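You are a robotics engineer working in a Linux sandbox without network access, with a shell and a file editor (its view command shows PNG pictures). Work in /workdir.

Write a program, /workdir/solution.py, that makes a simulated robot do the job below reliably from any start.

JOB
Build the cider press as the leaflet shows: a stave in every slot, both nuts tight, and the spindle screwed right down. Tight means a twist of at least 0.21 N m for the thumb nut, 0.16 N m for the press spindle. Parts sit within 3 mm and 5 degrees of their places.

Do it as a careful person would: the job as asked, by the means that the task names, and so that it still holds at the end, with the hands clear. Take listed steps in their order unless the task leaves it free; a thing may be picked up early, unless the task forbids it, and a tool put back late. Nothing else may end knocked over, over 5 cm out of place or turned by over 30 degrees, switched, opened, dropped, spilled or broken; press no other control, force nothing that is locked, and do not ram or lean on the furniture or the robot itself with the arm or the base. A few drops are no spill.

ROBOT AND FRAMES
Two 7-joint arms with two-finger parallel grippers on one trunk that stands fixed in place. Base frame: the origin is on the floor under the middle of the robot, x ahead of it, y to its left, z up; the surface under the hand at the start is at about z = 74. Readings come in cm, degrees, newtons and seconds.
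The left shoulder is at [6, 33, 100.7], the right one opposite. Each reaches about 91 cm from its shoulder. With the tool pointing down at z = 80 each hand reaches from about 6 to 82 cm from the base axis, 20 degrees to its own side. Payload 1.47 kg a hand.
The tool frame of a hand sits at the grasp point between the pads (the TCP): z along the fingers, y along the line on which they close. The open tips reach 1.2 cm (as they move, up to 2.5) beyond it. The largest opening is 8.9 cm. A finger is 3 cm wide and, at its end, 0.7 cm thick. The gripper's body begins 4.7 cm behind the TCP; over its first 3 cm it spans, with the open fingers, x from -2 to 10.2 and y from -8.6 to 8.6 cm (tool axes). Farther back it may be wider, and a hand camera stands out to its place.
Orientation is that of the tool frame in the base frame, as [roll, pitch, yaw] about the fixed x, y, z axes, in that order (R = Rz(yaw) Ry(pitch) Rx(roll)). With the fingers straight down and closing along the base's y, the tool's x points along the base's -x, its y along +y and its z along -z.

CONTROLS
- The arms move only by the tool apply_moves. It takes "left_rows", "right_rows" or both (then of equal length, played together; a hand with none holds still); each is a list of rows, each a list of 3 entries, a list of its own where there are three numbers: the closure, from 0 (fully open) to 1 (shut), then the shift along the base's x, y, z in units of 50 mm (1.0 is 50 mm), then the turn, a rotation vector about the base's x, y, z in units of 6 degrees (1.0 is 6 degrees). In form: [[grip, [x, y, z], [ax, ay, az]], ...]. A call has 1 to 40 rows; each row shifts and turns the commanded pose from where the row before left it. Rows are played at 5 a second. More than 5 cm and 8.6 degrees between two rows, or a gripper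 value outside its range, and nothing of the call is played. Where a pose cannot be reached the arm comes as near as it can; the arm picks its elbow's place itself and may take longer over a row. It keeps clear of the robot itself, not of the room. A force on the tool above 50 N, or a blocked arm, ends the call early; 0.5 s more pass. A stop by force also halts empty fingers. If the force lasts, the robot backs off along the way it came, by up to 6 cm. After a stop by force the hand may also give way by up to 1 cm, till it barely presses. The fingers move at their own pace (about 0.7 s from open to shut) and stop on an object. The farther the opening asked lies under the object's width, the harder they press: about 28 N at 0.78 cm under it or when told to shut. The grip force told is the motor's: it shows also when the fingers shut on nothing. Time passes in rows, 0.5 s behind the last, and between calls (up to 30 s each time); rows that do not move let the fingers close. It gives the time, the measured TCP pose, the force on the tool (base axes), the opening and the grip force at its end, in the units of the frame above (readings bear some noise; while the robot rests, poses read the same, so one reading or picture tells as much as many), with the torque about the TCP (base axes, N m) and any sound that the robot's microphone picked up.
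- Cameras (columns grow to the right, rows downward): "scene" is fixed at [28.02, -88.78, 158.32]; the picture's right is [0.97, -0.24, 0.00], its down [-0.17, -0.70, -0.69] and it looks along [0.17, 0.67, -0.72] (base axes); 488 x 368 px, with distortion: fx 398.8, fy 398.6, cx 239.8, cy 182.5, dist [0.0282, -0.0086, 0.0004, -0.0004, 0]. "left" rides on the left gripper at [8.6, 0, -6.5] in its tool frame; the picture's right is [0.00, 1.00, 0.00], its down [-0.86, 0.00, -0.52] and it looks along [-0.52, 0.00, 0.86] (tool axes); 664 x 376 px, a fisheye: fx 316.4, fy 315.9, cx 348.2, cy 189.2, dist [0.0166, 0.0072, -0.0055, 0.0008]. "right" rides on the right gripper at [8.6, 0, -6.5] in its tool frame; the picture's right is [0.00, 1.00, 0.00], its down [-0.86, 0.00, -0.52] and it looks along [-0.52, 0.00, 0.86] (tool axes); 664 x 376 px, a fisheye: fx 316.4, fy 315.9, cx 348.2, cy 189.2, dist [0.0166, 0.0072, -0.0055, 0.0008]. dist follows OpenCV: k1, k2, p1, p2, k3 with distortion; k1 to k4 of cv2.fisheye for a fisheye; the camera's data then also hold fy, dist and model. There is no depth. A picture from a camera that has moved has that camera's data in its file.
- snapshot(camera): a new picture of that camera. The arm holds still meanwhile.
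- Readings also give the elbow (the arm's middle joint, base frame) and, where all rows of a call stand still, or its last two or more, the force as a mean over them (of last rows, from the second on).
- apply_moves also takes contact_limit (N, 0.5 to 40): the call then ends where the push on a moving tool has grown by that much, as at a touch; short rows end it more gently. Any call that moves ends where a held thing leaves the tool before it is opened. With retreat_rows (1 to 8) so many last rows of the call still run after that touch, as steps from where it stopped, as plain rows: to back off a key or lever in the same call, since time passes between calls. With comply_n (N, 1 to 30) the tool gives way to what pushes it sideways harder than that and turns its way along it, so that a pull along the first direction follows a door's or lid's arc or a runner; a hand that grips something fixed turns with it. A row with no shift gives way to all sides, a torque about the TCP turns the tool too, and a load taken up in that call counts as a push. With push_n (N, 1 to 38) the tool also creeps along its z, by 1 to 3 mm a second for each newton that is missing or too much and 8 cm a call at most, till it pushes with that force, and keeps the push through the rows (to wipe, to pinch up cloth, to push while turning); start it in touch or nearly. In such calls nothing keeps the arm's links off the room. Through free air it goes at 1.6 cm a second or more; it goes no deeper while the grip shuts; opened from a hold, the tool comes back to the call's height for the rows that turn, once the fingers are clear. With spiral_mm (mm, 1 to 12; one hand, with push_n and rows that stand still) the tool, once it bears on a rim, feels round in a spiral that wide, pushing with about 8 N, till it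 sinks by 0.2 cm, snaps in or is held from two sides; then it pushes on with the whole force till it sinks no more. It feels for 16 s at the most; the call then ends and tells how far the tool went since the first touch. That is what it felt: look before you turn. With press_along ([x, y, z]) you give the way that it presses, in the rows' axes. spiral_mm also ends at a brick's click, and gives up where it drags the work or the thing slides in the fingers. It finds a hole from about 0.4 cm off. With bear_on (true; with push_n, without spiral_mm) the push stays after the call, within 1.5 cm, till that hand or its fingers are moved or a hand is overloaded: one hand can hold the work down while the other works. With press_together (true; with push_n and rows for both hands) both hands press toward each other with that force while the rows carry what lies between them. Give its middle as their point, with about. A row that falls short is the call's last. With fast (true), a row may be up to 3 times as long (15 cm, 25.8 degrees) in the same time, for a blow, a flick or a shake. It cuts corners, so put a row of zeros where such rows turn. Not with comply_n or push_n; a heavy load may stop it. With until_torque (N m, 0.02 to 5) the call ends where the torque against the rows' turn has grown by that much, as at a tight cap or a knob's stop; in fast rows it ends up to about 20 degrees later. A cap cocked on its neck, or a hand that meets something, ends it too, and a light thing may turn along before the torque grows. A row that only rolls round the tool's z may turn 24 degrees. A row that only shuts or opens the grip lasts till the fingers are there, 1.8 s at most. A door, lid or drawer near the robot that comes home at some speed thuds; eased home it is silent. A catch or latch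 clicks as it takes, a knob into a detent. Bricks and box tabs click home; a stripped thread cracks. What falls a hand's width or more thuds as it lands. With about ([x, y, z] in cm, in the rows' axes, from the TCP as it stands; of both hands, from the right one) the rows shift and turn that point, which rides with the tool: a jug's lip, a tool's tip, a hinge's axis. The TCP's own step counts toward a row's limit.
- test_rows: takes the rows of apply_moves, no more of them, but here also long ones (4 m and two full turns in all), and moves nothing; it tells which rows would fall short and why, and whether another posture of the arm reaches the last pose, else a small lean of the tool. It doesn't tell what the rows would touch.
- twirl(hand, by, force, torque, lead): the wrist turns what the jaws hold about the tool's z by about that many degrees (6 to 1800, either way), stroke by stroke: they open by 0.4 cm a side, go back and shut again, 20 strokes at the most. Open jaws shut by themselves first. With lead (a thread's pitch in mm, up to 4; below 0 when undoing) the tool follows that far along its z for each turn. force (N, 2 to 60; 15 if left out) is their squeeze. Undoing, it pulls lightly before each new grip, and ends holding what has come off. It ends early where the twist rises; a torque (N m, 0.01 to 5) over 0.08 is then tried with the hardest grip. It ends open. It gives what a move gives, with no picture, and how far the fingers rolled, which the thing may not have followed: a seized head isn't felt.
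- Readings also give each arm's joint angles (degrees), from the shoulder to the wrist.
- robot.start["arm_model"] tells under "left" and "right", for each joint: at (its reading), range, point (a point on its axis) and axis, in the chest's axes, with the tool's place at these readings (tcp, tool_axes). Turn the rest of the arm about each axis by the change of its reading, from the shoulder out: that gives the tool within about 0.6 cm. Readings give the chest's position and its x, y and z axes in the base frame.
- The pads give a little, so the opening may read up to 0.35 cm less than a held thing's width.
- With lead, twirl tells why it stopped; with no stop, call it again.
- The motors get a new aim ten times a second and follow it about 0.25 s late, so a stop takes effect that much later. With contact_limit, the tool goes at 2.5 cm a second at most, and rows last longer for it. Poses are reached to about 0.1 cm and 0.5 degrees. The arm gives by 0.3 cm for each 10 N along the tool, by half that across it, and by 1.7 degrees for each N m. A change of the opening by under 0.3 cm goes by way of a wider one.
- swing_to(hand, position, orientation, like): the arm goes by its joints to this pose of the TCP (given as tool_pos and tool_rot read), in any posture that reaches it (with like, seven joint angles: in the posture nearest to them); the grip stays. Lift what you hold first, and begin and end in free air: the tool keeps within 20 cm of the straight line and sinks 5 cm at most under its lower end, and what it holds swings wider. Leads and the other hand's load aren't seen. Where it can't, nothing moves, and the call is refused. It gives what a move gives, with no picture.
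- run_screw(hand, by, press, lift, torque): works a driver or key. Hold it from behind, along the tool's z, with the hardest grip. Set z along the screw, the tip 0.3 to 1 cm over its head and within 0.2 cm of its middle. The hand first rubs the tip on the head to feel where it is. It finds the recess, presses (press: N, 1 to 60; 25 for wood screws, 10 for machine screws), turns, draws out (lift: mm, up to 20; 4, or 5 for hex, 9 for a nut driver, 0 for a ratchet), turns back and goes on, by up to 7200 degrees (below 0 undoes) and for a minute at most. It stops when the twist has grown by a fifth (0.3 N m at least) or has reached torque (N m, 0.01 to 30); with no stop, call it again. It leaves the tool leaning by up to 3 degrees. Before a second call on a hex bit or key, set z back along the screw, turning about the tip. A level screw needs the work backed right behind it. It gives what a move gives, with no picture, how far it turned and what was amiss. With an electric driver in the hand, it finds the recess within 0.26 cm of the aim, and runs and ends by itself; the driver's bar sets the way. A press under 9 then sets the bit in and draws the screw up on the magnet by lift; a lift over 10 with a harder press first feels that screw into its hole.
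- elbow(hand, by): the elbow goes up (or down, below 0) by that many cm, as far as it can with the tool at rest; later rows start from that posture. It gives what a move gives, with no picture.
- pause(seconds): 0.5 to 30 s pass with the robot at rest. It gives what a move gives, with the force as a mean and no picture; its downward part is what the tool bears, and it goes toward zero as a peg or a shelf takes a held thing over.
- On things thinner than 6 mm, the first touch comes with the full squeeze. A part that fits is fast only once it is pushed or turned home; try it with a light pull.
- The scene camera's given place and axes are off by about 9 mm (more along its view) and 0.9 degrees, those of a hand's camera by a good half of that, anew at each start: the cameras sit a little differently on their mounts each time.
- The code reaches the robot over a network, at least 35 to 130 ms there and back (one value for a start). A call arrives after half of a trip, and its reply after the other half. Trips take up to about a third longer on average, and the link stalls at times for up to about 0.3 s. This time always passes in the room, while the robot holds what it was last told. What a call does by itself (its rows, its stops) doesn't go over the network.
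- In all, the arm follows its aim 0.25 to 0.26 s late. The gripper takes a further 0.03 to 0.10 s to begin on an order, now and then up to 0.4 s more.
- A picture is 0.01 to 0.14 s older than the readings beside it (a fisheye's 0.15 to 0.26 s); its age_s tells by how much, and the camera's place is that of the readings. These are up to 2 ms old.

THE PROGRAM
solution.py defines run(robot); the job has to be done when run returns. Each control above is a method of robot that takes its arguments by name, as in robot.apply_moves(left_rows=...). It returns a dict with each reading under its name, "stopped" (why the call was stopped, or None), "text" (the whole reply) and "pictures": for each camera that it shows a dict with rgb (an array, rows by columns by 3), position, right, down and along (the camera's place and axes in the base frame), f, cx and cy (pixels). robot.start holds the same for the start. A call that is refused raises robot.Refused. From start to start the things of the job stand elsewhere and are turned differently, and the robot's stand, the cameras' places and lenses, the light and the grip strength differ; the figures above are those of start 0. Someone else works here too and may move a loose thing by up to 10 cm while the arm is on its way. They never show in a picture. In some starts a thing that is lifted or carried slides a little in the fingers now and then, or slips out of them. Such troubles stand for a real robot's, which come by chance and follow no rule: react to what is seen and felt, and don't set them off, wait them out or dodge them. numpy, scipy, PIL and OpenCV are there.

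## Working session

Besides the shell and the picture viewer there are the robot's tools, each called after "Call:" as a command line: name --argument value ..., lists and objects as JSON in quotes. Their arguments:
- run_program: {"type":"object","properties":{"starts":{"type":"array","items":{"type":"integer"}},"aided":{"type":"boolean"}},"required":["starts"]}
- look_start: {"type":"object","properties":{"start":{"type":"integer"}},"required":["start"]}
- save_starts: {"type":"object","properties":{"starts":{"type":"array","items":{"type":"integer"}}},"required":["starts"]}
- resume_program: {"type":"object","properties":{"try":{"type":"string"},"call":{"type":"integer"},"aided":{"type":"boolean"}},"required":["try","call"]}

Start 0 reads:
time_s: 0.0
left_tool_pos: [38.29, 8.16, 106.45]
left_tool_rot: [-180.0, 0.0, -180.0]
left_force: [0.4, -0.3, -0.6]
left_torque: [-0.02, -0.03, 0.01]
left_gripper_width: 8.88
left_gripper_force: 0.1
left_joint angles: [37.7, -14.0, -0.1, 115.5, 0.0, 78.4, -142.4]
left_elbow: [4.44, 34.24, 130.24]
right_tool_pos: [34.1, -19.24, 116.01]
right_tool_rot: [-180.0, 0.0, 180.0]
right_force: [-0.1, 0.0, -0.2]
right_torque: [-0.01, -0.01, -0.03]
right_gripper_width: 8.88
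right_gripper_force: 0.0
right_joint angles: [66.2, -33.3, -25.3, 111.2, -13.7, 99.2, -137.6]
right_elbow: [3.36, -44.98, 127.69]
chest position: [0.0, 0.01, 100.7]
chest axes: [[1.0, 0.0, 0.0], [0.0, 1.0, 0.0], [0.0, 0.0, 1.0]]
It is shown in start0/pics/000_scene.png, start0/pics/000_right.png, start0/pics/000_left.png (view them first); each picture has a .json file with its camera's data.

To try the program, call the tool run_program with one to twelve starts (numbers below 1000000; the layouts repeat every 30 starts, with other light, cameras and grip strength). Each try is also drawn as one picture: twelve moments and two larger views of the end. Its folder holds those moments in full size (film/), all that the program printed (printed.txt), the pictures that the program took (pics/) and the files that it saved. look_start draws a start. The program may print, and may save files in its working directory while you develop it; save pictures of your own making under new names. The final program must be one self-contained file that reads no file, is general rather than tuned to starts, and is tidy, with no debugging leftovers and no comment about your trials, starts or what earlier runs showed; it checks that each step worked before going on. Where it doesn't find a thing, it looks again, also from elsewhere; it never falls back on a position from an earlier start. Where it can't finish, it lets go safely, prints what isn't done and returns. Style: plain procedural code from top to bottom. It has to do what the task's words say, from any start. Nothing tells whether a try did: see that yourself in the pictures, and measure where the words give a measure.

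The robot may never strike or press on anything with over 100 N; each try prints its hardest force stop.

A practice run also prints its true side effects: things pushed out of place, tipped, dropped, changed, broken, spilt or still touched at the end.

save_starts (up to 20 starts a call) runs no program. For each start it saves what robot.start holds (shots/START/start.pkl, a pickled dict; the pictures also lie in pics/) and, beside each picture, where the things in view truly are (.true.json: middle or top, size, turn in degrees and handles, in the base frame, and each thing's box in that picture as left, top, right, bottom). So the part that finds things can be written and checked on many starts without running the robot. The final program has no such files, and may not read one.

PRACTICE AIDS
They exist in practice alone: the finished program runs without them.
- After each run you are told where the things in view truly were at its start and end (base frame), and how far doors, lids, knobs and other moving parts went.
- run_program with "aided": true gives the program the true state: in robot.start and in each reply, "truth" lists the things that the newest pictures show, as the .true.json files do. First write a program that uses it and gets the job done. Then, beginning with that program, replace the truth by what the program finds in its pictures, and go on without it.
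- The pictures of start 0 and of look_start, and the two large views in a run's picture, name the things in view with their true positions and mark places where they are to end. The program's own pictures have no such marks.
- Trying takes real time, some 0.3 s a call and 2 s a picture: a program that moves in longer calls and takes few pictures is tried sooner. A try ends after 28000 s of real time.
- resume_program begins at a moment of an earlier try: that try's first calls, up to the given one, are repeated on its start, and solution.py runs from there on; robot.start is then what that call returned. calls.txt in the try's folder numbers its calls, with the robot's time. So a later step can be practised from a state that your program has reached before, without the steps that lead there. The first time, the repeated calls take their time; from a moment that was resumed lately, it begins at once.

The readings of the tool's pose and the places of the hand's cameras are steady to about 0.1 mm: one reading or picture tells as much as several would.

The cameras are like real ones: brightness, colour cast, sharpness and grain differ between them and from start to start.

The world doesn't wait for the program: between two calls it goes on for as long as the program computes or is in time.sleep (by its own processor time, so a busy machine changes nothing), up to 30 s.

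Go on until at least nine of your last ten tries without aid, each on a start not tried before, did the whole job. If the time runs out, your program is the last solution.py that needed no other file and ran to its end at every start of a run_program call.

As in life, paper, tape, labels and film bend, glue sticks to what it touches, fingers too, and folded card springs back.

```bash
cd /workdir; ls -laR . | head -50; cat start0/pics/*.json; nproc; free -g; python3 -c "import numpy, scipy, cv2; print(numpy.__version__, scipy.__version__, cv2.__version__)"
```

```text
.:
total 16
drwxr-xr-x  4 agent agent 4096 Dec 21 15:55 .
drwxr-xr-x 22 root  root  4096 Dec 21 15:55 ..
drwxr-xr-x  2 agent agent 4096 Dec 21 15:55 pics
drwxr-xr-x  3 agent agent 4096 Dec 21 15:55 start0

./pics:
total 8
drwxr-xr-x 2 agent agent 4096 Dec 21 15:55 .
drwxr-xr-x 4 agent agent 4096 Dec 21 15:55 ..

./start0:
total 12
drwxr-xr-x 3 agent agent 4096 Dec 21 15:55 .
drwxr-xr-x 4 agent agent 4096 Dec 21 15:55 ..
drwxr-xr-x 2 agent agent 4096 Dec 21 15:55 pics

./start0/pics:
total 980
drwxr-xr-x 2 agent agent   4096 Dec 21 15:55 .
drwxr-xr-x 3 agent agent   4096 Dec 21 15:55 ..
-rw-r--r-- 1 agent agent    268 Jan  1  1970 000_left.json
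-rw-r--r-- 1 agent agent 337663 Jan  1  1970 000_left.png
-rw-r--r-- 1 agent agent    269 Jan  1  1970 000_right.json
-rw-r--r-- 1 agent agent 364071 Jan  1  1970 000_right.png
-rw-r--r-- 1 agent agent    276 Jan  1  1970 000_scene.json
-rw-r--r-- 1 agent agent 276139 Jan  1  1970 000_scene.png
{"position": [29.54, 8.04, 112.97], "right": [0.0005, 1.0, 0.0019], "down": [0.8559, -0.0014, 0.5171], "along": [0.5171, 0.0013, -0.8559], "f": 316.4, "cx": 348.2, "cy": 189.2, "fy": 315.9, "dist": [0.0166, 0.0072, -0.0055, 0.0008], "model": "fisheye", "age_s": 0.195}{"position": [25.49, -19.21, 122.57], "right": [0.0002, 1.0, 0.002], "down": [0.8557, -0.0012, 0.5174], "along": [0.5174, 0.0016, -0.8557], "f": 316.4, "cx": 348.2, "cy": 189.2, "fy": 315.9, "dist": [0.0166, 0.0072, -0.0055, 0.0008], "model": "fisheye", "age_s": 0.199}{"position": [28.02, -88.78, 158.32], "right": [0.9711, -0.2388, 0.0], "down": [-0.1723, -0.7007, -0.6923], "along": [0.1653, 0.6723, -0.7216], "f": 398.8, "cx": 239.8, "cy": 182.5, "fy": 398.6, "dist": [0.0282, -0.0086, 0.0004, -0.0004, 0], "model": "radial", "age_s": 0.058}2
               total        used        free      shared  buff/cache   available
Mem:               3           0           3           0           0           3
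Swap:              0           0           0
2.3.5 1.16.1 4.12.0
```

View /workdir/start0/pics/000_scene.png

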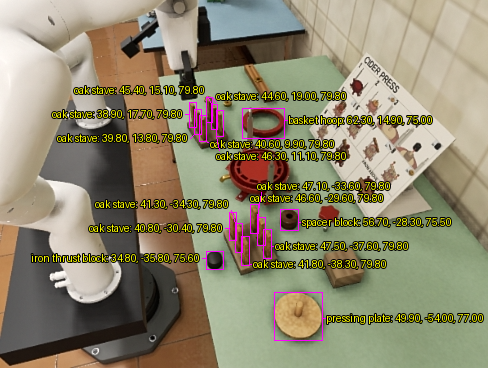

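View /workdir/start0/pics/000_right.png

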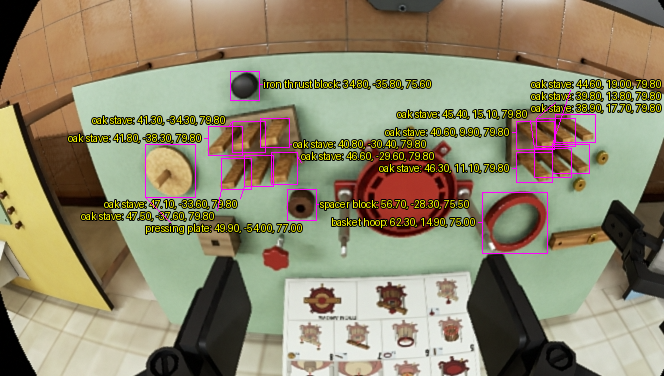

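View /workdir/start0/pics/000_left.png

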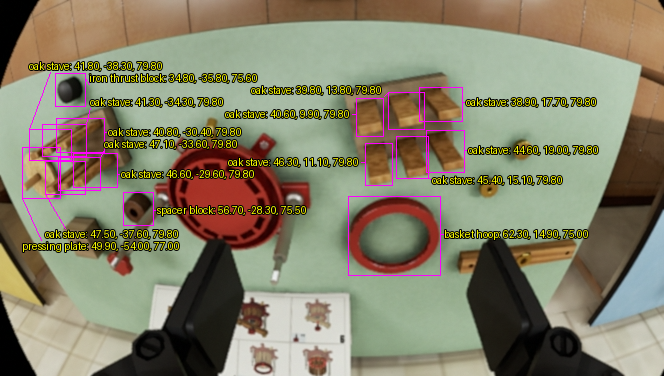

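Call:
save_starts --starts '[0,1,2,3,4,5,6,7,8,9,10,11,12,13,14]'

```text
shots/0: start.pkl, pics/000_scene.true.json, pics/000_right.true.json, pics/000_left.true.json
shots/1: start.pkl, pics/000_scene.true.json, pics/000_right.true.json, pics/000_left.true.json
shots/2: start.pkl, pics/000_scene.true.json, pics/000_right.true.json, pics/000_left.true.json
shots/3: start.pkl, pics/000_scene.true.json, pics/000_right.true.json, pics/000_left.true.json
shots/4: start.pkl, pics/000_scene.true.json, pics/000_right.true.json, pics/000_left.true.json
shots/5: start.pkl, pics/000_scene.true.json, pics/000_right.true.json, pics/000_left.true.json
shots/6: start.pkl, pics/000_scene.true.json, pics/000_right.true.json, pics/000_left.true.json
shots/7: start.pkl, pics/000_scene.true.json, pics/000_right.true.json, pics/000_left.true.json
shots/8: start.pkl, pics/000_scene.true.json, pics/000_right.true.json, pics/000_left.true.json
shots/9: start.pkl, pics/000_scene.true.json, pics/000_right.true.json, pics/000_left.true.json
shots/10: start.pkl, pics/000_scene.true.json, pics/000_right.true.json, pics/000_left.true.json
shots/11: start.pkl, pics/000_scene.true.json, pics/000_right.true.json, pics/000_left.true.json
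shots/12: start.pkl, pics/000_scene.true.json, pics/000_right.true.json, pics/000_left.true.json
shots/13: start.pkl, pics/000_scene.true.json, pics/000_right.true.json, pics/000_left.true.json
shots/14: start.pkl, pics/000_scene.true.json, pics/000_right.true.json, pics/000_left.true.json
```

Call:
look_start --start 1

```text
time_s: 0.0
left_tool_pos: [34.24, 19.02, 115.18]
left_tool_rot: [-180.0, 0.0, 180.0]
left_force: [0.3, 0.2, 0.2]
left_torque: [-0.02, 0.03, -0.01]
left_gripper_width: 8.86
left_gripper_force: 0.1
left_joint angles: [49.1, -30.2, -15.1, 113.2, -7.6, 96.1, -144.8]
left_elbow: [0.32, 41.7, 128.66]
right_tool_pos: [38.68, -6.15, 110.77]
right_tool_rot: [180.0, 0.0, -180.0]
right_force: [-0.4, 0.9, -0.1]
right_torque: [0.02, -0.03, 0.02]
right_gripper_width: 8.88
right_gripper_force: 0.0
right_joint angles: [35.7, -10.3, 3.4, 104.8, 0.6, 85.4, -141.1]
right_elbow: [5.96, -32.47, 130.51]
chest position: [-0.01, -0.01, 100.7]
chest axes: [[1.0, -0.0002, 0.0], [0.0002, 1.0, 0.0], [0.0, 0.0, 1.0]]
pictures: runs/002_start1/pics/000_scene.png, runs/002_start1/pics/000_right.png, runs/002_start1/pics/000_left.png
```

```bash
cd /workdir; ls shots/0 shots/0/pics; cat shots/0/pics/000_right.true.json; echo; python3 -c "
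import pickle
s=pickle.load(open('shots/0/start.pkl','rb'))
for k,v in s.items():
    if k=='pictures':
        for c,p in v.items(): print(c,{a:(b if a!='rgb' else b.shape) for a,b in p.items()})
    else: print(k,':',v)
"
```

```text
shots/0:
pics
start.pkl

shots/0/pics:
000_left.json
000_left.png
000_left.true.json
000_right.json
000_right.png
000_right.true.json
000_scene.json
000_scene.png
000_scene.true.json
{"time_s": 0.0, "things": [{"name": "oak stave", "centre": [38.9, 17.7, 79.8], "size": [2.4, 1.0, 9.6], "yaw": -78.0, "tilt": 0, "foot_top_z": [75.0, 84.6], "box": [555, 114, 595, 142]}, {"name": "oak stave", "centre": [39.8, 13.8, 79.8], "size": [2.4, 1.0, 9.6], "yaw": -78.0, "tilt": 0, "foot_top_z": [75.0, 84.6], "box": [536, 118, 575, 146]}, {"name": "oak stave", "centre": [40.6, 9.9, 79.8], "size": [2.4, 1.0, 9.6], "yaw": -78.0, "tilt": 0, "foot_top_z": [75.0, 84.6], "box": [516, 121, 554, 149]}, {"name": "oak stave", "centre": [44.6, 19.0, 79.8], "size": [2.4, 1.0, 9.6], "yaw": -78.0, "tilt": 0, "foot_top_z": [75.0, 84.6], "box": [552, 144, 589, 173]}, {"name": "oak stave", "centre": [45.4, 15.1, 79.8], "size": [2.4, 1.0, 9.6], "yaw": -78.0, "tilt": 0, "foot_top_z": [75.0, 84.6], "box": [534, 148, 571, 177]}, {"name": "oak stave", "centre": [46.3, 11.1, 79.8], "size": [2.4, 1.0, 9.6], "yaw": -78.0, "tilt": 0, "foot_top_z": [75.0, 84.6], "box": [516, 152, 552, 182]}, {"name": "oak stave", "centre": [40.8, -30.4, 79.8], "size": [2.4, 1.0, 9.6], "yaw": -83.0, "tilt": 0, "foot_top_z": [75.0, 84.6], "box": [260, 118, 289, 147]}, {"name": "oak stave", "centre": [41.3, -34.3, 79.8], "size": [2.4, 1.0, 9.6], "yaw": -83.0, "tilt": 0, "foot_top_z": [75.0, 84.6], "box": [232, 121, 265, 152]}, {"name": "oak stave", "centre": [41.8, -38.3, 79.8], "size": [2.4, 1.0, 9.6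], "yaw": -83.0, "tilt": 0, "foot_top_z": [75.0, 84.6], "box": [208, 126, 242, 155]}, {"name": "oak stave", "centre": [46.6, -29.6, 79.8], "size": [2.4, 1.0, 9.6], "yaw": -83.0, "tilt": 0, "foot_top_z": [75.0, 84.6], "box": [271, 152, 297, 184]}, {"name": "oak stave", "centre": [47.1, -33.6, 79.8], "size": [2.4, 1.0, 9.6], "yaw": -83.0, "tilt": 0, "foot_top_z": [75.0, 84.6], "box": [244, 155, 273, 186]}, {"name": "oak stave", "centre": [47.5, -37.6, 79.8], "size": [2.4, 1.0, 9.6], "yaw": -83.0, "tilt": 0, "foot_top_z": [75.0, 84.6], "box": [221, 158, 251, 189]}, {"name": "pressing plate", "centre": [49.9, -54.0, 77.0], "size": [10.5, 10.5, 6.0], "yaw": -99.0, "tilt": 0, "foot_top_z": [74.0, 80.0], "box": [145, 144, 195, 197]}, {"name": "spacer block", "centre": [56.7, -28.3, 75.5], "size": [4.8, 4.8, 3.0], "yaw": 168.0, "tilt": 0, "foot_top_z": [74.0, 77.0], "box": [287, 189, 316, 220]}, {"name": "iron thrust block", "centre": [34.8, -35.8, 75.6], "size": [3.8, 3.8, 3.2], "yaw": -171.0, "tilt": 0, "foot_top_z": [74.0, 77.2], "box": [230, 71, 259, 100]}, {"name": "basket hoop", "centre": [62.3, 14.9, 75.0], "size": [14.6, 14.6, 2.1], "yaw": -119.0, "tilt": 0, "foot_top_z": [74.0, 76.1], "box": [482, 192, 547, 253]}]}
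stopped : None
text : time_s: 0.0
left_tool_pos: [38.29, 8.16, 106.45]
left_tool_rot: [-180.0, 0.0, -180.0]
left_force: [0.4, -0.3, -0.6]
left_torque: [-0.02, -0.03, 0.01]
left_gripper_width: 8.88
left_gripper_force: 0.1
left_joint angles: [37.7, -14.0, -0.1, 115.5, 0.0, 78.4, -142.4]
left_elbow: [4.44, 34.24, 130.24]
right_tool_pos: [34.1, -19.24, 116.01]
right_tool_rot: [-180.0, 0.0, 180.0]
right_force: [-0.1, 0.0, -0.2]
right_torque: [-0.01, -0.01, -0.03]
right_gripper_width: 8.88
right_gripper_force: 0.0
right_joint angles: [66.2, -33.3, -25.3, 111.2, -13.7, 99.2, -137.6]
right_elbow: [3.36, -44.98, 127.69]
chest position: [0.0, 0.01, 100.7]
chest axes: [[1.0, 0.0, 0.0], [0.0, 1.0, 0.0], [0.0, 0.0, 1.0]]
time_s : 0.0
left_tool_pos : [38.29, 8.16, 106.45]
left_tool_rot : [-180.0, 0.0, -180.0]
left_force : [0.4, -0.3, -0.6]
left_torque : [-0.02, -0.03, 0.01]
left_gripper_width : 8.88
left_gripper_force : 0.1
left_joint angles : [37.7, -14.0, -0.1, 115.5, 0.0, 78.4, -142.4]
left_elbow : [4.44, 34.24, 130.24]
right_tool_pos : [34.1, -19.24, 116.01]
right_tool_rot : [-180.0, 0.0, 180.0]
right_force : [-0.1, 0.0, -0.2]
right_torque : [-0.01, -0.01, -0.03]
right_gripper_width : 8.88
right_gripper_force : 0.0
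right_joint angles : [66.2, -33.3, -25.3, 111.2, -13.7, 99.2, -137.6]
right_elbow : [3.36, -44.98, 127.69]
chest position : [0.0, 0.01, 100.7]
chest axes : [[1.0, 0.0, 0.0], [0.0, 1.0, 0.0], [0.0, 0.0, 1.0]]
scene {'position': array([ 28.02, -88.78, 158.32]), 'right': array([ 0.9711, -0.2388,  0.    ]), 'down': array([-0.1723, -0.7007, -0.6923]), 'along': array([ 0.1653,  0.6723, -0.7216]), 'f': 398.8, 'cx': 239.8, 'cy': 182.5, 'fy': 398.6, 'dist': array([ 0.0282, -0.0086,  0.0004, -0.0004,  0.    ]), 'model': 'radial', 'age_s': 0.058, 'rgb': (368, 488, 3)}
right {'position': array([ 25.49, -19.21, 122.57]), 'right': array([2.e-04, 1.e+00, 2.e-03]), 'down': array([ 0.8557, -0.0012,  0.5174]), 'along': array([ 0.5174,  0.0016, -0.8557]), 'f': 316.4, 'cx': 348.2, 'cy': 189.2, 'fy': 315.9, 'dist': array([ 0.0166,  0.0072, -0.0055,  0.0008]), 'model': 'fisheye', 'age_s': 0.199, 'rgb': (376, 664, 3)}
left {'position': array([ 29.54,   8.04, 112.97]), 'right': array([5.0e-04, 1.0e+00, 1.9e-03]), 'down': array([ 0.8559, -0.0014,  0.5171]), 'along': array([ 0.5171,  0.0013, -0.8559]), 'f': 316.4, 'cx': 348.2, 'cy': 189.2, 'fy': 315.9, 'dist': array([ 0.0166,  0.0072, -0.0055,  0.0008]), 'model': 'fisheye', 'age_s': 0.195, 'rgb': (376, 664, 3)}
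arm_model : {'left': {'at': [37.69, -13.96, -0.12, 115.52, -0.03, 78.44, -142.43], 'range': [[-175.0, 175.0], [-116.0, 118.0], [-175.0, 175.0], [-3.0, 181.0], [-175.0, 175.0], [-95.0, 178.0], [-175.0, 175.0]], 'point': [[6.0, 33.0, 0.0], [6.0, 33.0, 0.0], [0.41, 37.32, 28.43], [4.45, 34.21, 29.7], [32.27, 12.81, 30.43], [32.27, 12.81, 30.43], [38.3, 8.18, 20.73]], 'axis': [[0.0, 0.0, -1.0], [0.6113, 0.7914, 0.0], [0.1909, -0.1475, -0.9705], [0.6097, 0.7926, -0.0005], [-0.7765, 0.5974, 0.2004], [0.6098, 0.7926, 0.0001], [0.0, -0.0001, 1.0]], 'slides': [False, False, False, False, False, False, False], 'tcp': [38.3, 8.18, 5.75], 'tool_axes': [[-1.0, 0.0, 0.0], [0.0, 1.0, 0.0001], [0.0, 0.0001, -1.0]]}, 'right': {'at': [66.15, -33.28, -25.26, 111.24, -13.73, 99.18, -137.61], 'range': [[-175.0, 175.0], [-116.0, 118.0], [-175.0, 175.0], [-3.0, 181.0], [-175.0, 175.0], [-95.0, 178.0], [-175.0, 175.0]], 'point': [[6.0, -33.0, 0.0], [6.0, -33.0, 0.0], [-0.5, -47.7, 24.5], [3.15, -44.98, 27.1], [28.48, -24.35, 40.0], [28.48, -24.35, 40.0], [34.09, -19.23, 30.3]], 'axis': [[0.0, 0.0, 1.0], [-0.9146, 0.4043, 0.0], [-0.2218, -0.5019, 0.836], [-0.6829, 0.692, 0.2342], [0.7291, 0.6655, 0.1597], [-0.6741, 0.7386, -0.0002], [0.0002, 0.0, -1.0]], 'slides': [False, False, False, False, False, False, False], 'tcp': [34.1, -19.23, 15.32], 'tool_axes': [[-1.0, 0.0, -0.0002], [0.0, 1.0, 0.0], [0.0002, 0.0, -1.0]]}}
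```

Call:
save_starts --starts '[15,16,17,18,19,20,21,22,23,24,25,26,27,28,29]'

```text
shots/15: start.pkl, pics/000_scene.true.json, pics/000_right.true.json, pics/000_left.true.json
shots/16: start.pkl, pics/000_scene.true.json, pics/000_right.true.json, pics/000_left.true.json
shots/17: start.pkl, pics/000_scene.true.json, pics/000_right.true.json, pics/000_left.true.json
shots/18: start.pkl, pics/000_scene.true.json, pics/000_right.true.json, pics/000_left.true.json
shots/19: start.pkl, pics/000_scene.true.json, pics/000_right.true.json, pics/000_left.true.json
shots/20: start.pkl, pics/000_scene.true.json, pics/000_right.true.json, pics/000_left.true.json
shots/21: start.pkl, pics/000_scene.true.json, pics/000_right.true.json, pics/000_left.true.json
shots/22: start.pkl, pics/000_scene.true.json, pics/000_right.true.json, pics/000_left.true.json
shots/23: start.pkl, pics/000_scene.true.json, pics/000_right.true.json, pics/000_left.true.json
shots/24: start.pkl, pics/000_scene.true.json, pics/000_right.true.json, pics/000_left.true.json
shots/25: start.pkl, pics/000_scene.true.json, pics/000_right.true.json, pics/000_left.true.json
shots/26: start.pkl, pics/000_scene.true.json, pics/000_right.true.json, pics/000_left.true.json
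shots/27: start.pkl, pics/000_scene.true.json, pics/000_right.true.json, pics/000_left.true.json
shots/28: start.pkl, pics/000_scene.true.json, pics/000_right.true.json, pics/000_left.true.json
shots/29: start.pkl, pics/000_scene.true.json, pics/000_right.true.json, pics/000_left.true.json
```

View /workdir/runs/002_start1/pics/000_scene.png

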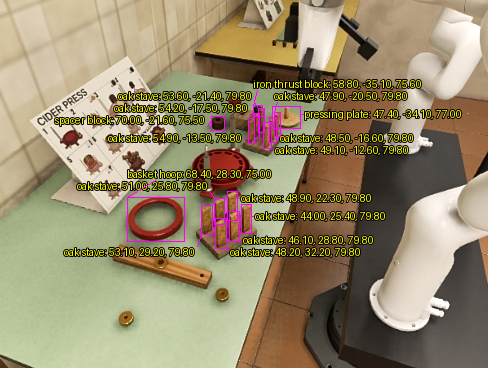

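```bash
cd /workdir; mkdir -p dev view; cat > dev/mont.py <<'E'
import pickle,sys,cv2,numpy as np
def load(s): return pickle.load(open(f'/workdir/shots/{s}/start.pkl','rb'))
if __name__=='__main__':
    for g in range(5):
        rows=[]
        for s in range(g*6,g*6+6):
            p=load(s)['pictures']
            ims=[cv2.copyMakeBorder(p[c]['rgb'],0,376-p[c]['rgb'].shape[0],0,0,cv2.BORDER_CONSTANT) for c in ('scene','right','left')]
            im=np.hstack(ims).copy(); cv2.putText(im,str(s),(5,25),0,1,(255,255,0),2)
            rows.append(im)
        for h in range(2):
            cv2.imwrite(f'view/m{g*2+h}.png',np.vstack(rows[h*3:h*3+3])[:,:,::-1])
E
python3 dev/mont.py; python3 -c "
import json,glob
for s in range(30):
    d={}
    for f in glob.glob(f'shots/{s}/pics/*.true.json'):
        for t in json.load(open(f))['things']: d[(t['name'],tuple(t['centre']))]=t
    st=[t for t in d.values() if t['name']=='oak stave']
    print(s,len(st),st[0]['size'],st[0]['foot_top_z'],[(t['name'][:6],t['centre'],t['size']) for t in sorted(d.values(),key=lambda t:t['name']) if t['name']!='oak stave'])
"
```

```text
0 12 [2.4, 1.0, 9.6] [75.0, 84.6] [('basket', [62.3, 14.9, 75.0], [14.6, 14.6, 2.1]), ('iron t', [34.8, -35.8, 75.6], [3.8, 3.8, 3.2]), ('pressi', [49.9, -54.0, 77.0], [10.5, 10.5, 6.0]), ('spacer', [56.7, -28.3, 75.5], [4.8, 4.8, 3.0])]
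1 12 [2.4, 1.0, 9.6] [75.0, 84.6] [('basket', [68.4, 28.3, 75.0], [14.6, 14.6, 2.1]), ('iron t', [58.8, -35.1, 75.6], [3.8, 3.8, 3.2]), ('pressi', [47.4, -34.1, 77.0], [10.5, 10.5, 6.0]), ('spacer', [70.0, -21.6, 75.5], [4.8, 4.8, 3.0])]
2 12 [2.4, 1.0, 9.6] [75.0, 84.6] [('basket', [52.6, 11.1, 75.0], [14.6, 14.6, 2.1]), ('iron t', [29.6, -31.7, 75.6], [3.8, 3.8, 3.2]), ('pressi', [59.4, -29.2, 77.0], [10.5, 10.5, 6.0]), ('spacer', [72.9, -44.4, 75.5], [4.8, 4.8, 3.0])]
3 12 [2.4, 1.0, 9.6] [75.0, 84.6] [('basket', [61.3, 7.5, 75.0], [14.6, 14.6, 2.1]), ('iron t', [33.2, -48.4, 75.6], [3.8, 3.8, 3.2]), ('pressi', [62.5, -23.1, 77.0], [10.5, 10.5, 6.0]), ('spacer', [37.8, -58.4, 75.5], [4.8, 4.8, 3.0])]
4 12 [2.4, 1.0, 9.6] [75.0, 84.6] [('basket', [66.2, 15.4, 75.0], [14.6, 14.6, 2.1]), ('iron t', [46.6, -55.1, 75.6], [3.8, 3.8, 3.2]), ('pressi', [44.0, -37.7, 77.0], [10.5, 10.5, 6.0]), ('spacer', [58.4, -43.6, 75.5], [4.8, 4.8, 3.0])]
5 12 [2.4, 1.0, 9.6] [75.0, 84.6] [('basket', [69.0, 7.7, 75.0], [14.6, 14.6, 2.1]), ('iron t', [68.6, -56.5, 75.6], [3.8, 3.8, 3.2]), ('pressi', [38.4, -18.2, 77.0], [10.5, 10.5, 6.0]), ('spacer', [43.1, -45.4, 75.5], [4.8, 4.8, 3.0])]
6 12 [2.4, 1.0, 9.6] [75.0, 84.6] [('basket', [64.9, 22.4, 75.0], [14.6, 14.6, 2.1]), ('iron t', [45.5, -46.8, 75.6], [3.8, 3.8, 3.2]), ('pressi', [66.9, -23.0, 77.0], [10.5, 10.5, 6.0]), ('spacer', [40.7, -3.0, 75.5], [4.8, 4.8, 3.0])]
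7 12 [2.4, 1.0, 9.6] [75.0, 84.6] [('basket', [55.8, 25.2, 75.0], [14.6, 14.6, 2.1]), ('iron t', [28.6, -6.7, 75.6], [3.8, 3.8, 3.2]), ('pressi', [51.1, -47.3, 77.0], [10.5, 10.5, 6.0]), ('spacer', [45.2, -33.9, 75.5], [4.8, 4.8, 3.0])]
8 12 [2.4, 1.0, 9.6] [75.0, 84.6] [('basket', [69.3, 9.6, 75.0], [14.6, 14.6, 2.1]), ('iron t', [62.1, -59.0, 75.6], [3.8, 3.8, 3.2]), ('pressi', [65.0, -31.9, 77.0], [10.5, 10.5, 6.0]), ('spacer', [51.6, -48.7, 75.5], [4.8, 4.8, 3.0])]
9 12 [2.4, 1.0, 9.6] [75.0, 84.6] [('basket', [48.6, 21.5, 75.0], [14.6, 14.6, 2.1]), ('iron t', [62.3, -12.5, 75.6], [3.8, 3.8, 3.2]), ('pressi', [62.9, -22.5, 77.0], [10.5, 10.5, 6.0]), ('spacer', [64.8, 0.4, 75.5], [4.8, 4.8, 3.0])]
10 12 [2.4, 1.0, 9.6] [75.0, 84.6] [('basket', [78.3, 26.5, 75.0], [14.6, 14.6, 2.1]), ('iron t', [61.8, -31.7, 75.6], [3.8, 3.8, 3.2]), ('pressi', [79.2, 9.6, 77.0], [10.5, 10.5, 6.0]), ('spacer', [80.4, -3.5, 75.5], [4.8, 4.8, 3.0])]
11 12 [2.4, 1.0, 9.6] [75.0, 84.6] [('basket', [65.2, 29.6, 75.0], [14.6, 14.6, 2.1]), ('iron t', [42.3, -34.6, 75.6], [3.8, 3.8, 3.2]), ('pressi', [39.1, 0.1, 77.0], [10.5, 10.5, 6.0]), ('spacer', [55.6, -34.7, 75.5], [4.8, 4.8, 3.0])]
12 12 [2.4, 1.0, 9.6] [75.0, 84.6] [('basket', [64.7, 11.9, 75.0], [14.6, 14.6, 2.1]), ('iron t', [46.7, -47.0, 75.6], [3.8, 3.8, 3.2]), ('pressi', [55.1, -26.0, 77.0], [10.5, 10.5, 6.0]), ('spacer', [34.8, -13.8, 75.5], [4.8, 4.8, 3.0])]
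13 12 [2.4, 1.0, 9.6] [75.0, 84.6] [('basket', [64.7, 0.7, 75.0], [14.6, 14.6, 2.1]), ('iron t', [35.4, -49.5, 75.6], [3.8, 3.8, 3.2]), ('pressi', [65.8, -31.7, 77.0], [10.5, 10.5, 6.0]), ('spacer', [39.1, -28.2, 75.5], [4.8, 4.8, 3.0])]
14 12 [2.4, 1.0, 9.6] [75.0, 84.6] [('basket', [67.1, 21.1, 75.0], [14.6, 14.6, 2.1]), ('iron t', [65.7, -42.6, 75.6], [3.8, 3.8, 3.2]), ('pressi', [66.8, -17.7, 77.0], [10.5, 10.5, 6.0]), ('spacer', [64.5, -32.7, 75.5], [4.8, 4.8, 3.0])]
15 12 [2.4, 1.0, 9.6] [75.0, 84.6] [('basket', [62.7, 4.5, 75.0], [14.6, 14.6, 2.1]), ('iron t', [34.7, -45.6, 75.6], [3.8, 3.8, 3.2]), ('pressi', [68.1, -26.6, 77.0], [10.5, 10.5, 6.0]), ('spacer', [42.0, -24.8, 75.5], [4.8, 4.8, 3.0])]
16 12 [2.4, 1.0, 9.6] [75.0, 84.6] [('basket', [57.9, 20.0, 75.0], [14.6, 14.6, 2.1]), ('iron t', [36.1, -50.8, 75.6], [3.8, 3.8, 3.2]), ('pressi', [49.9, -18.9, 77.0], [10.5, 10.5, 6.0]), ('spacer', [67.6, -22.0, 75.5], [4.8, 4.8, 3.0])]
17 12 [2.4, 1.0, 9.6] [75.0, 84.6] [('basket', [65.0, 4.7, 75.0], [14.6, 14.6, 2.1]), ('iron t', [53.2, -61.9, 75.6], [3.8, 3.8, 3.2]), ('pressi', [74.0, -38.9, 77.0], [10.5, 10.5, 6.0]), ('spacer', [80.2, -51.5, 75.5], [4.8, 4.8, 3.0])]
18 12 [2.4, 1.0, 9.6] [75.0, 84.6] [('basket', [55.8, 20.6, 75.0], [14.6, 14.6, 2.1]), ('iron t', [53.3, -18.7, 75.6], [3.8, 3.8, 3.2]), ('pressi', [27.3, -4.7, 77.1], [10.5, 10.5, 6.0]), ('spacer', [47.6, -30.3, 75.5], [4.8, 4.8, 3.0])]
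19 12 [2.4, 1.0, 9.6] [75.0, 84.6] [('basket', [73.3, 30.5, 75.0], [14.6, 14.6, 2.1]), ('iron t', [64.1, -33.8, 75.6], [3.8, 3.8, 3.2]), ('pressi', [71.7, -16.6, 77.0], [10.5, 10.5, 6.0]), ('spacer', [48.2, -2.5, 75.5], [4.8, 4.8, 3.0])]
20 12 [2.4, 1.0, 9.6] [75.0, 84.6] [('basket', [76.7, 13.8, 75.0], [14.6, 14.6, 2.1]), ('iron t', [88.2, -46.0, 75.6], [3.8, 3.8, 3.2]), ('pressi', [79.1, -14.1, 77.0], [10.5, 10.5, 6.0]), ('spacer', [44.8, -27.4, 75.5], [4.8, 4.8, 3.0])]
21 12 [2.4, 1.0, 9.6] [75.0, 84.6] [('basket', [56.4, 21.8, 75.0], [14.6, 14.6, 2.1]), ('iron t', [49.0, -41.8, 75.6], [3.8, 3.8, 3.2]), ('pressi', [33.7, -3.5, 77.1], [10.5, 10.5, 6.0]), ('spacer', [28.9, -16.5, 75.5], [4.8, 4.8, 3.0])]
22 12 [2.4, 1.0, 9.6] [75.0, 84.6] [('basket', [52.9, 37.4, 75.0], [14.6, 14.6, 2.1]), ('iron t', [65.5, -19.3, 75.6], [3.8, 3.8, 3.2]), ('pressi', [76.7, -29.2, 77.0], [10.5, 10.5, 6.0]), ('spacer', [52.6, -41.4, 75.5], [4.8, 4.8, 3.0])]
23 12 [2.4, 1.0, 9.6] [75.0, 84.6] [('basket', [61.0, 18.0, 75.0], [14.6, 14.6, 2.1]), ('iron t', [73.7, -28.5, 75.6], [3.8, 3.8, 3.2]), ('pressi', [54.1, -16.3, 77.0], [10.5, 10.5, 6.0]), ('spacer', [59.7, -25.9, 75.5], [4.8, 4.8, 3.0])]
24 12 [2.4, 1.0, 9.6] [75.0, 84.6] [('basket', [59.0, 25.8, 75.0], [14.6, 14.6, 2.1]), ('iron t', [64.2, -49.9, 75.6], [3.8, 3.8, 3.2]), ('pressi', [58.3, -22.6, 77.0], [10.5, 10.5, 6.0]), ('spacer', [41.4, -42.4, 75.5], [4.8, 4.8, 3.0])]
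25 12 [2.4, 1.0, 9.6] [75.0, 84.6] [('basket', [63.4, 14.4, 75.0], [14.6, 14.6, 2.1]), ('iron t', [40.9, -41.9, 75.6], [3.8, 3.8, 3.2]), ('pressi', [66.2, -5.4, 77.0], [10.5, 10.5, 6.0]), ('spacer', [52.7, -39.8, 75.5], [4.8, 4.8, 3.0])]
26 12 [2.4, 1.0, 9.6] [75.0, 84.6] [('basket', [69.7, 23.1, 75.0], [14.6, 14.6, 2.1]), ('iron t', [63.4, -14.4, 75.6], [3.8, 3.8, 3.2]), ('pressi', [64.8, 0.6, 77.0], [10.5, 10.5, 6.0]), ('spacer', [49.2, -38.2, 75.5], [4.8, 4.8, 3.0])]
27 12 [2.4, 1.0, 9.6] [75.0, 84.6] [('basket', [61.0, 21.0, 75.0], [14.6, 14.6, 2.1]), ('iron t', [57.6, -24.1, 75.6], [3.8, 3.8, 3.2]), ('pressi', [61.2, -11.0, 77.0], [10.5, 10.5, 6.0]), ('spacer', [41.8, -38.4, 75.5], [4.8, 4.8, 3.0])]
28 12 [2.4, 1.0, 9.6] [75.0, 84.6] [('basket', [68.4, 23.7, 75.0], [14.6, 14.6, 2.1]), ('iron t', [46.6, -26.5, 75.6], [3.8, 3.8, 3.2]), ('pressi', [71.7, 2.9, 77.0], [10.5, 10.5, 6.0]), ('spacer', [85.2, -35.9, 75.5], [4.8, 4.8, 3.0])]
29 12 [2.4, 1.0, 9.6] [75.0, 84.6] [('basket', [53.0, 21.9, 75.0], [14.6, 14.6, 2.1]), ('iron t', [46.1, -34.5, 75.6], [3.8, 3.8, 3.2]), ('pressi', [57.9, -10.5, 77.0], [10.5, 10.5, 6.0]), ('spacer', [22.8, -23.5, 75.5], [4.8, 4.8, 3.0])]
```

View /workdir/view/m0.png

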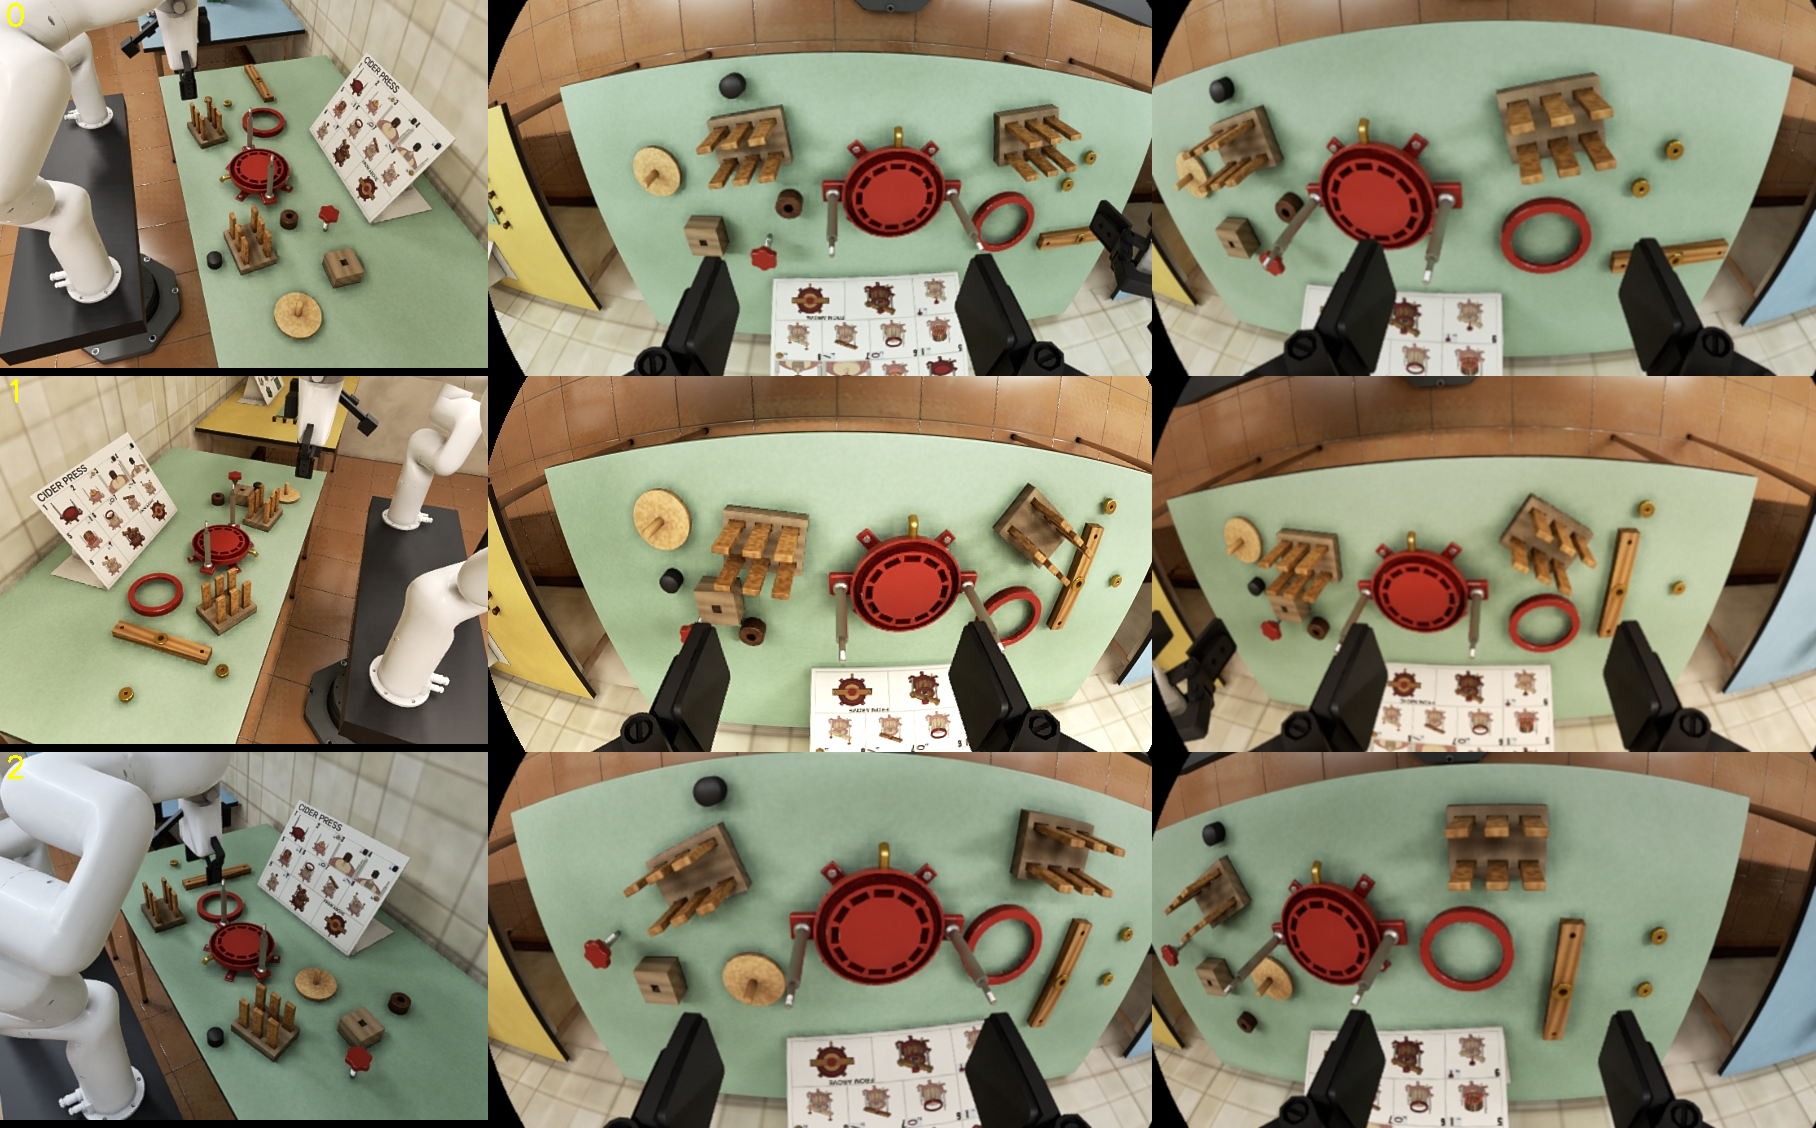

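```bash
cd /workdir; python3 -c "
import sys; sys.path.insert(0,'dev')
from mont import *
for g in range(2):
    ims=[]
    for s in range(g*15,g*15+15):
        im=load(s)['pictures']['scene']['rgb'].copy(); cv2.putText(im,str(s),(5,25),0,1,(255,255,0),2); ims.append(im)
    ims.append(ims[0]*0)
    cv2.imwrite(f'view/sc{g}.png',np.vstack([np.hstack(ims[i*4:i*4+4]) for i in range(4)])[:,:,::-1])
"
```

```text
(no output)
```

View /workdir/view/sc0.png

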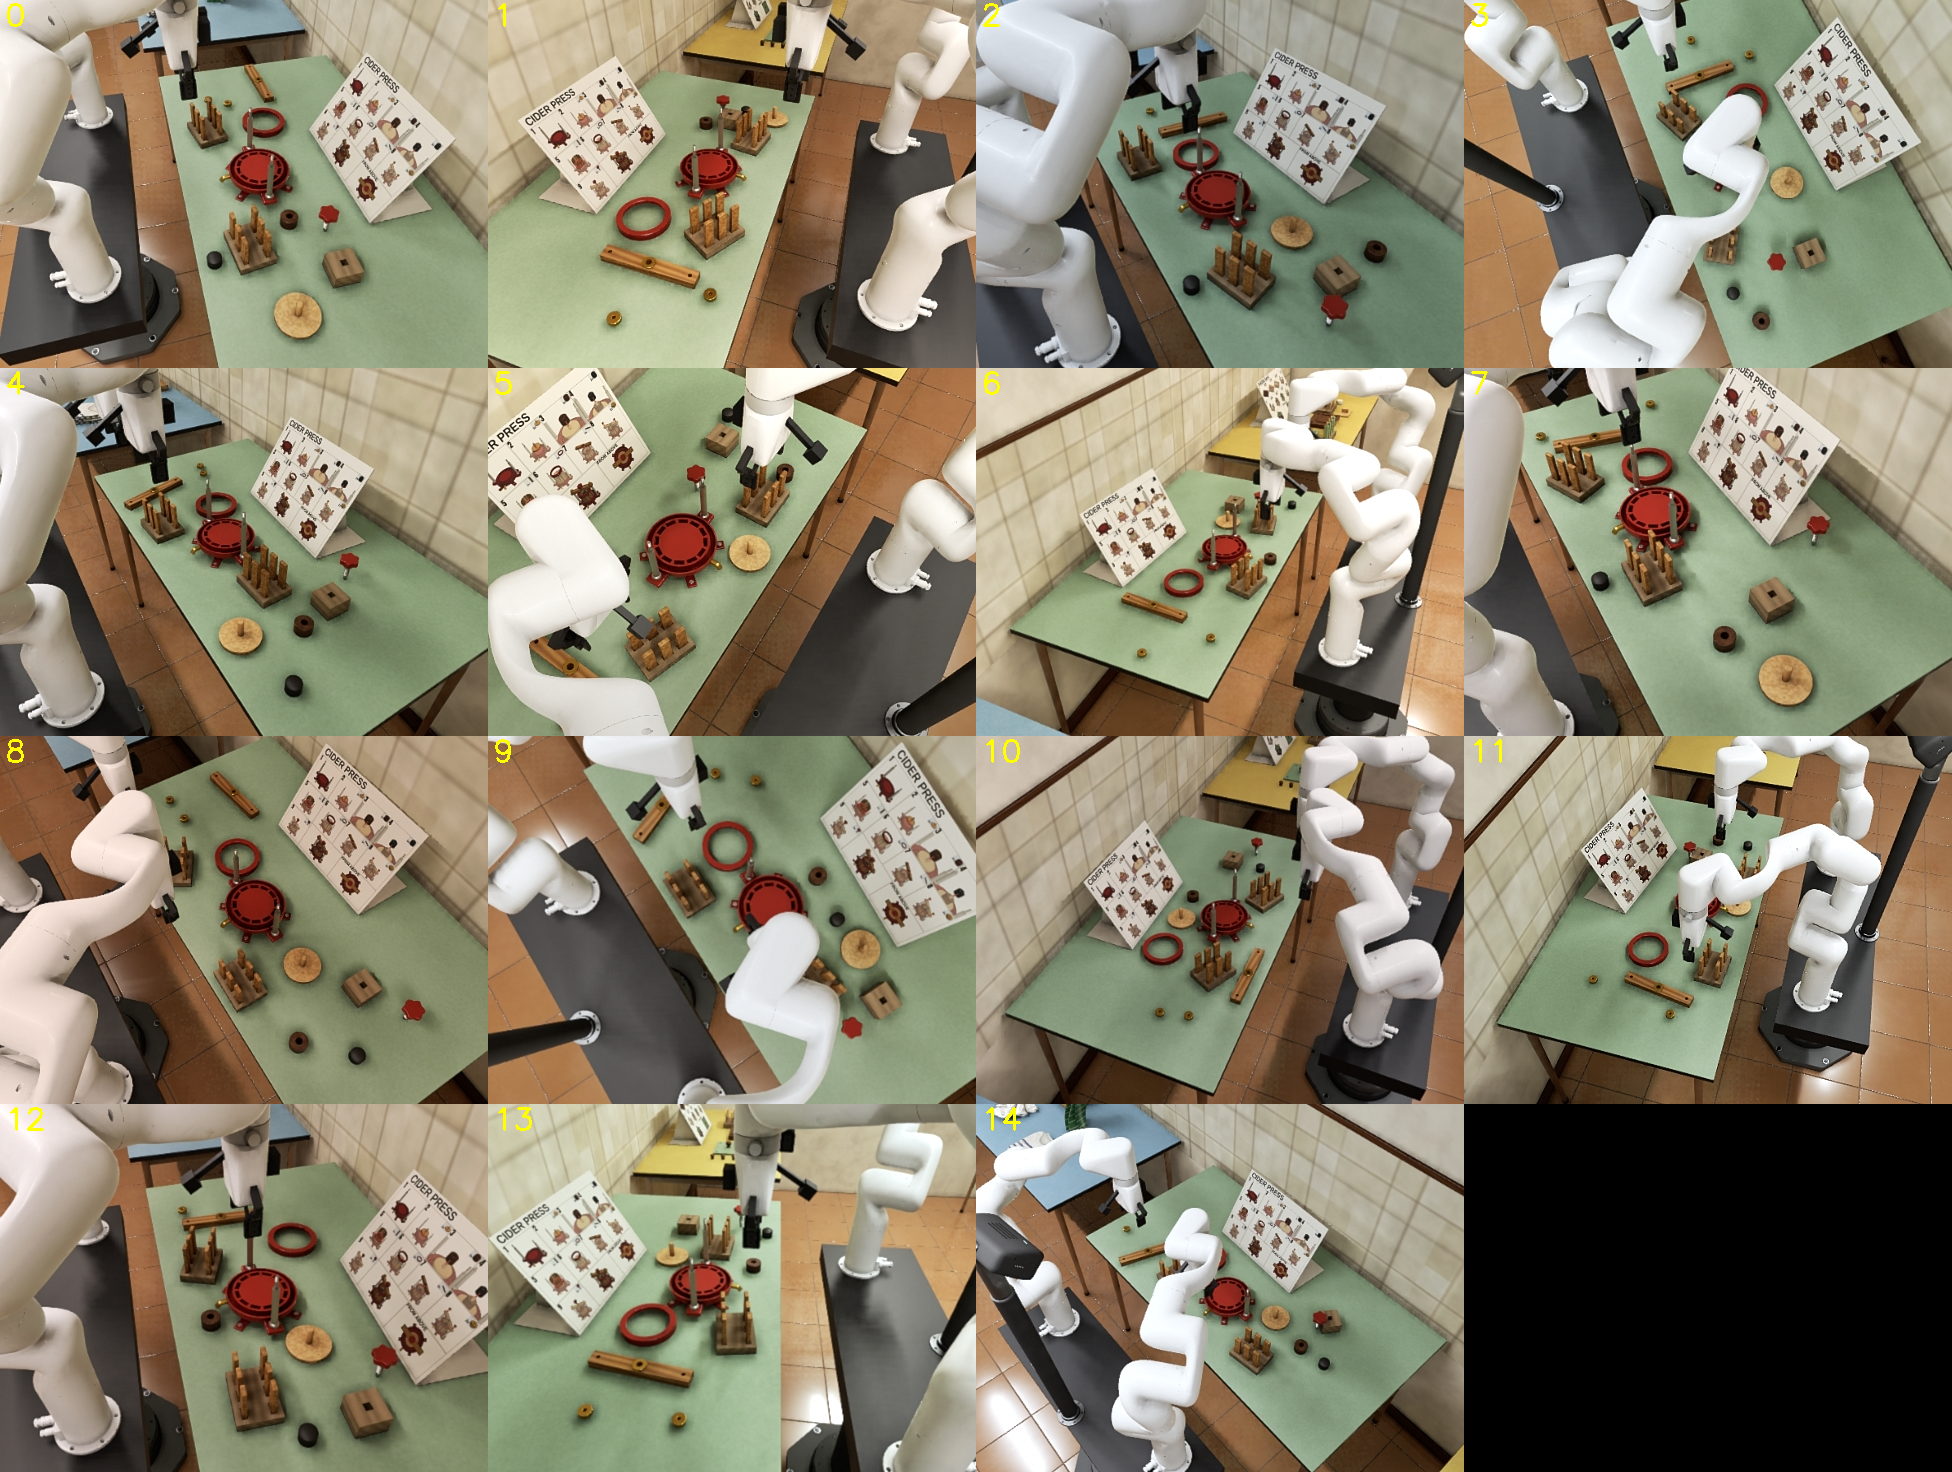

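```bash
cd /workdir; cat > dev/base0.py <<'E'
import numpy as np, cv2, pickle
from scipy.spatial.transform import Rotation as Rot
S = {}
def note(r):
    S['r'] = r
    return r
def pose(hand):
    r = S['r']
    return np.array(r[hand+'_tool_pos'], float), Rot.from_euler('xyz', r[hand+'_tool_rot'], degrees=True).as_matrix()
def down(yaw=0., pitch=0.):
    return Rot.from_euler('z', yaw, degrees=True).as_matrix() @ Rot.from_euler('y', -pitch, degrees=True).as_matrix() @ np.diag([-1., 1, -1])
def rows_to(p0, R0, p1, R1, grip, step=4., turn=8.):
    d = np.asarray(p1, float)-p0
    w = Rot.from_matrix(R1 @ R0.T).as_rotvec(degrees=True)
    n = int(max(1, np.ceil(np.linalg.norm(d)/step), np.ceil(np.linalg.norm(w)/turn)))
    return [[float(grip), (d/n/5).tolist(), (w/n/6).tolist()] for _ in range(n)]
def move(hand, p, R, grip=0., step=4., **kw):
    p0, R0 = pose(hand)
    rows = rows_to(p0, R0, p, R, grip, step)
    for i in range(0, len(rows), 40):
        r = note(S['robot'].apply_moves(**{hand+'_rows': rows[i:i+40]}, **kw))
        if r['stopped']: print('stopped', r['stopped']); break
    return r
def snap(hand, name=None):
    r = note(S['robot'].snapshot(camera=hand))
    p = r['pictures'][hand]
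    if name: pickle.dump({k: v for k, v in r.items()}, open(name+'.pkl', 'wb'))
    return p
CAM = np.array([8.6, 0, -6.5]); ALONG = np.array([-0.517, 0, 0.856])
def view(hand, target, dist, yaw=0., pitch=0., name=None, grip=0.):
    R = down(yaw, pitch)
    p = np.array(target, float) - R @ ALONG*dist - R @ CAM
    move(hand, p, R, grip)
    print(name, np.round(p,1), np.round(pose(hand)[0],2), S['r'][hand+'_joint angles'])
    return snap(hand, name)
E
cat dev/base0.py > solution.py; cat >> solution.py <<'E'
def run(robot):
    S['robot'] = robot; note(robot.start)
    r = move('left', [35, 35, 112], down())
    print(r['text']); print(r.keys(), r['pictures'].keys())
    view('right', [84, -10, 87], 34, 0, 10, 'l0')
    print(S['r']['text'])
    for i,(x,y,z) in enumerate([(87,-1,91),(87,-10,91),(87,-19,91),(82,-19,85),(82,-10,85),(82,-1,85)]):
        view('right', [x, y, z], 22, 0, 15, 'l%d'%(i+1))
E
python3 - <<'E'
import pickle,numpy as np,cv2
s=pickle.load(open('/workdir/shots/0/start.pkl','rb'))
p=s['pictures']['scene']
def ray(p,u,v):
    K=np.array([[p['f'],0,p['cx']],[0,p['fy'],p['cy']],[0,0,1]])
    pt=np.array([[[u,v]]],float)
    x=(cv2.fisheye.undistortPoints(pt,K,p['dist']) if p['model']=='fisheye' else cv2.undistortPoints(pt,K,p['dist']))[0,0]
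    return p['right']*x[0]+p['down']*x[1]+p['along']
for u,v in [(309,131),(371,222),(260,168),(325,228),(343,275)]:
    d=ray(p,u,v); print(p['position']+d*(74-p['position'][2])/d[2])
for u,v in [(454,141),(362,53)]:
  for z in (92,96,100):
    d=ray(p,u,v); print(p['position']+d*(z-p['position'][2])/d[2])
E
```

```text
[75.48404403  7.42540801 74.        ]
[ 77.85111828 -32.7671432   74.        ]
[54.74842885 -5.75816705 74.        ]
[ 65.18630297 -31.73960844  74.        ]
[ 63.97661018 -45.87476599  74.        ]
[ 99.56737578 -25.77761519  92.        ]
[ 95.25209376 -29.57751777  96.        ]
[ 90.93681175 -33.37742036 100.        ]
[96.94906494 21.30115271 92.        ]
[92.79170276 14.6617587  96.        ]
[ 88.63434058   8.02236469 100.        ]
```

```bash
cd /workdir; cat dev/base0.py > solution.py; cat >> solution.py <<'E'
def run(robot):
    S['robot'] = robot; note(robot.start)
    r = move('left', [35, 35, 112], down())
    print(r['text']); print(r.keys(), r['pictures'].keys())
    view('right', [85, -12, 88], 30, 0, 20, 'l0')
    print(S['r']['text'])
    for i,(x,y,z) in enumerate([(87,2,93),(87.5,-7,93),(88,-17,93),(88.5,-27,93),(84,-27,86),(83.5,-17,86),(83,-7,86),(82.5,2,86)]):
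        view('right', [x, y, z], 18, 0, 22, 'l%d'%(i+1))
E
```

```text
(no output)
```

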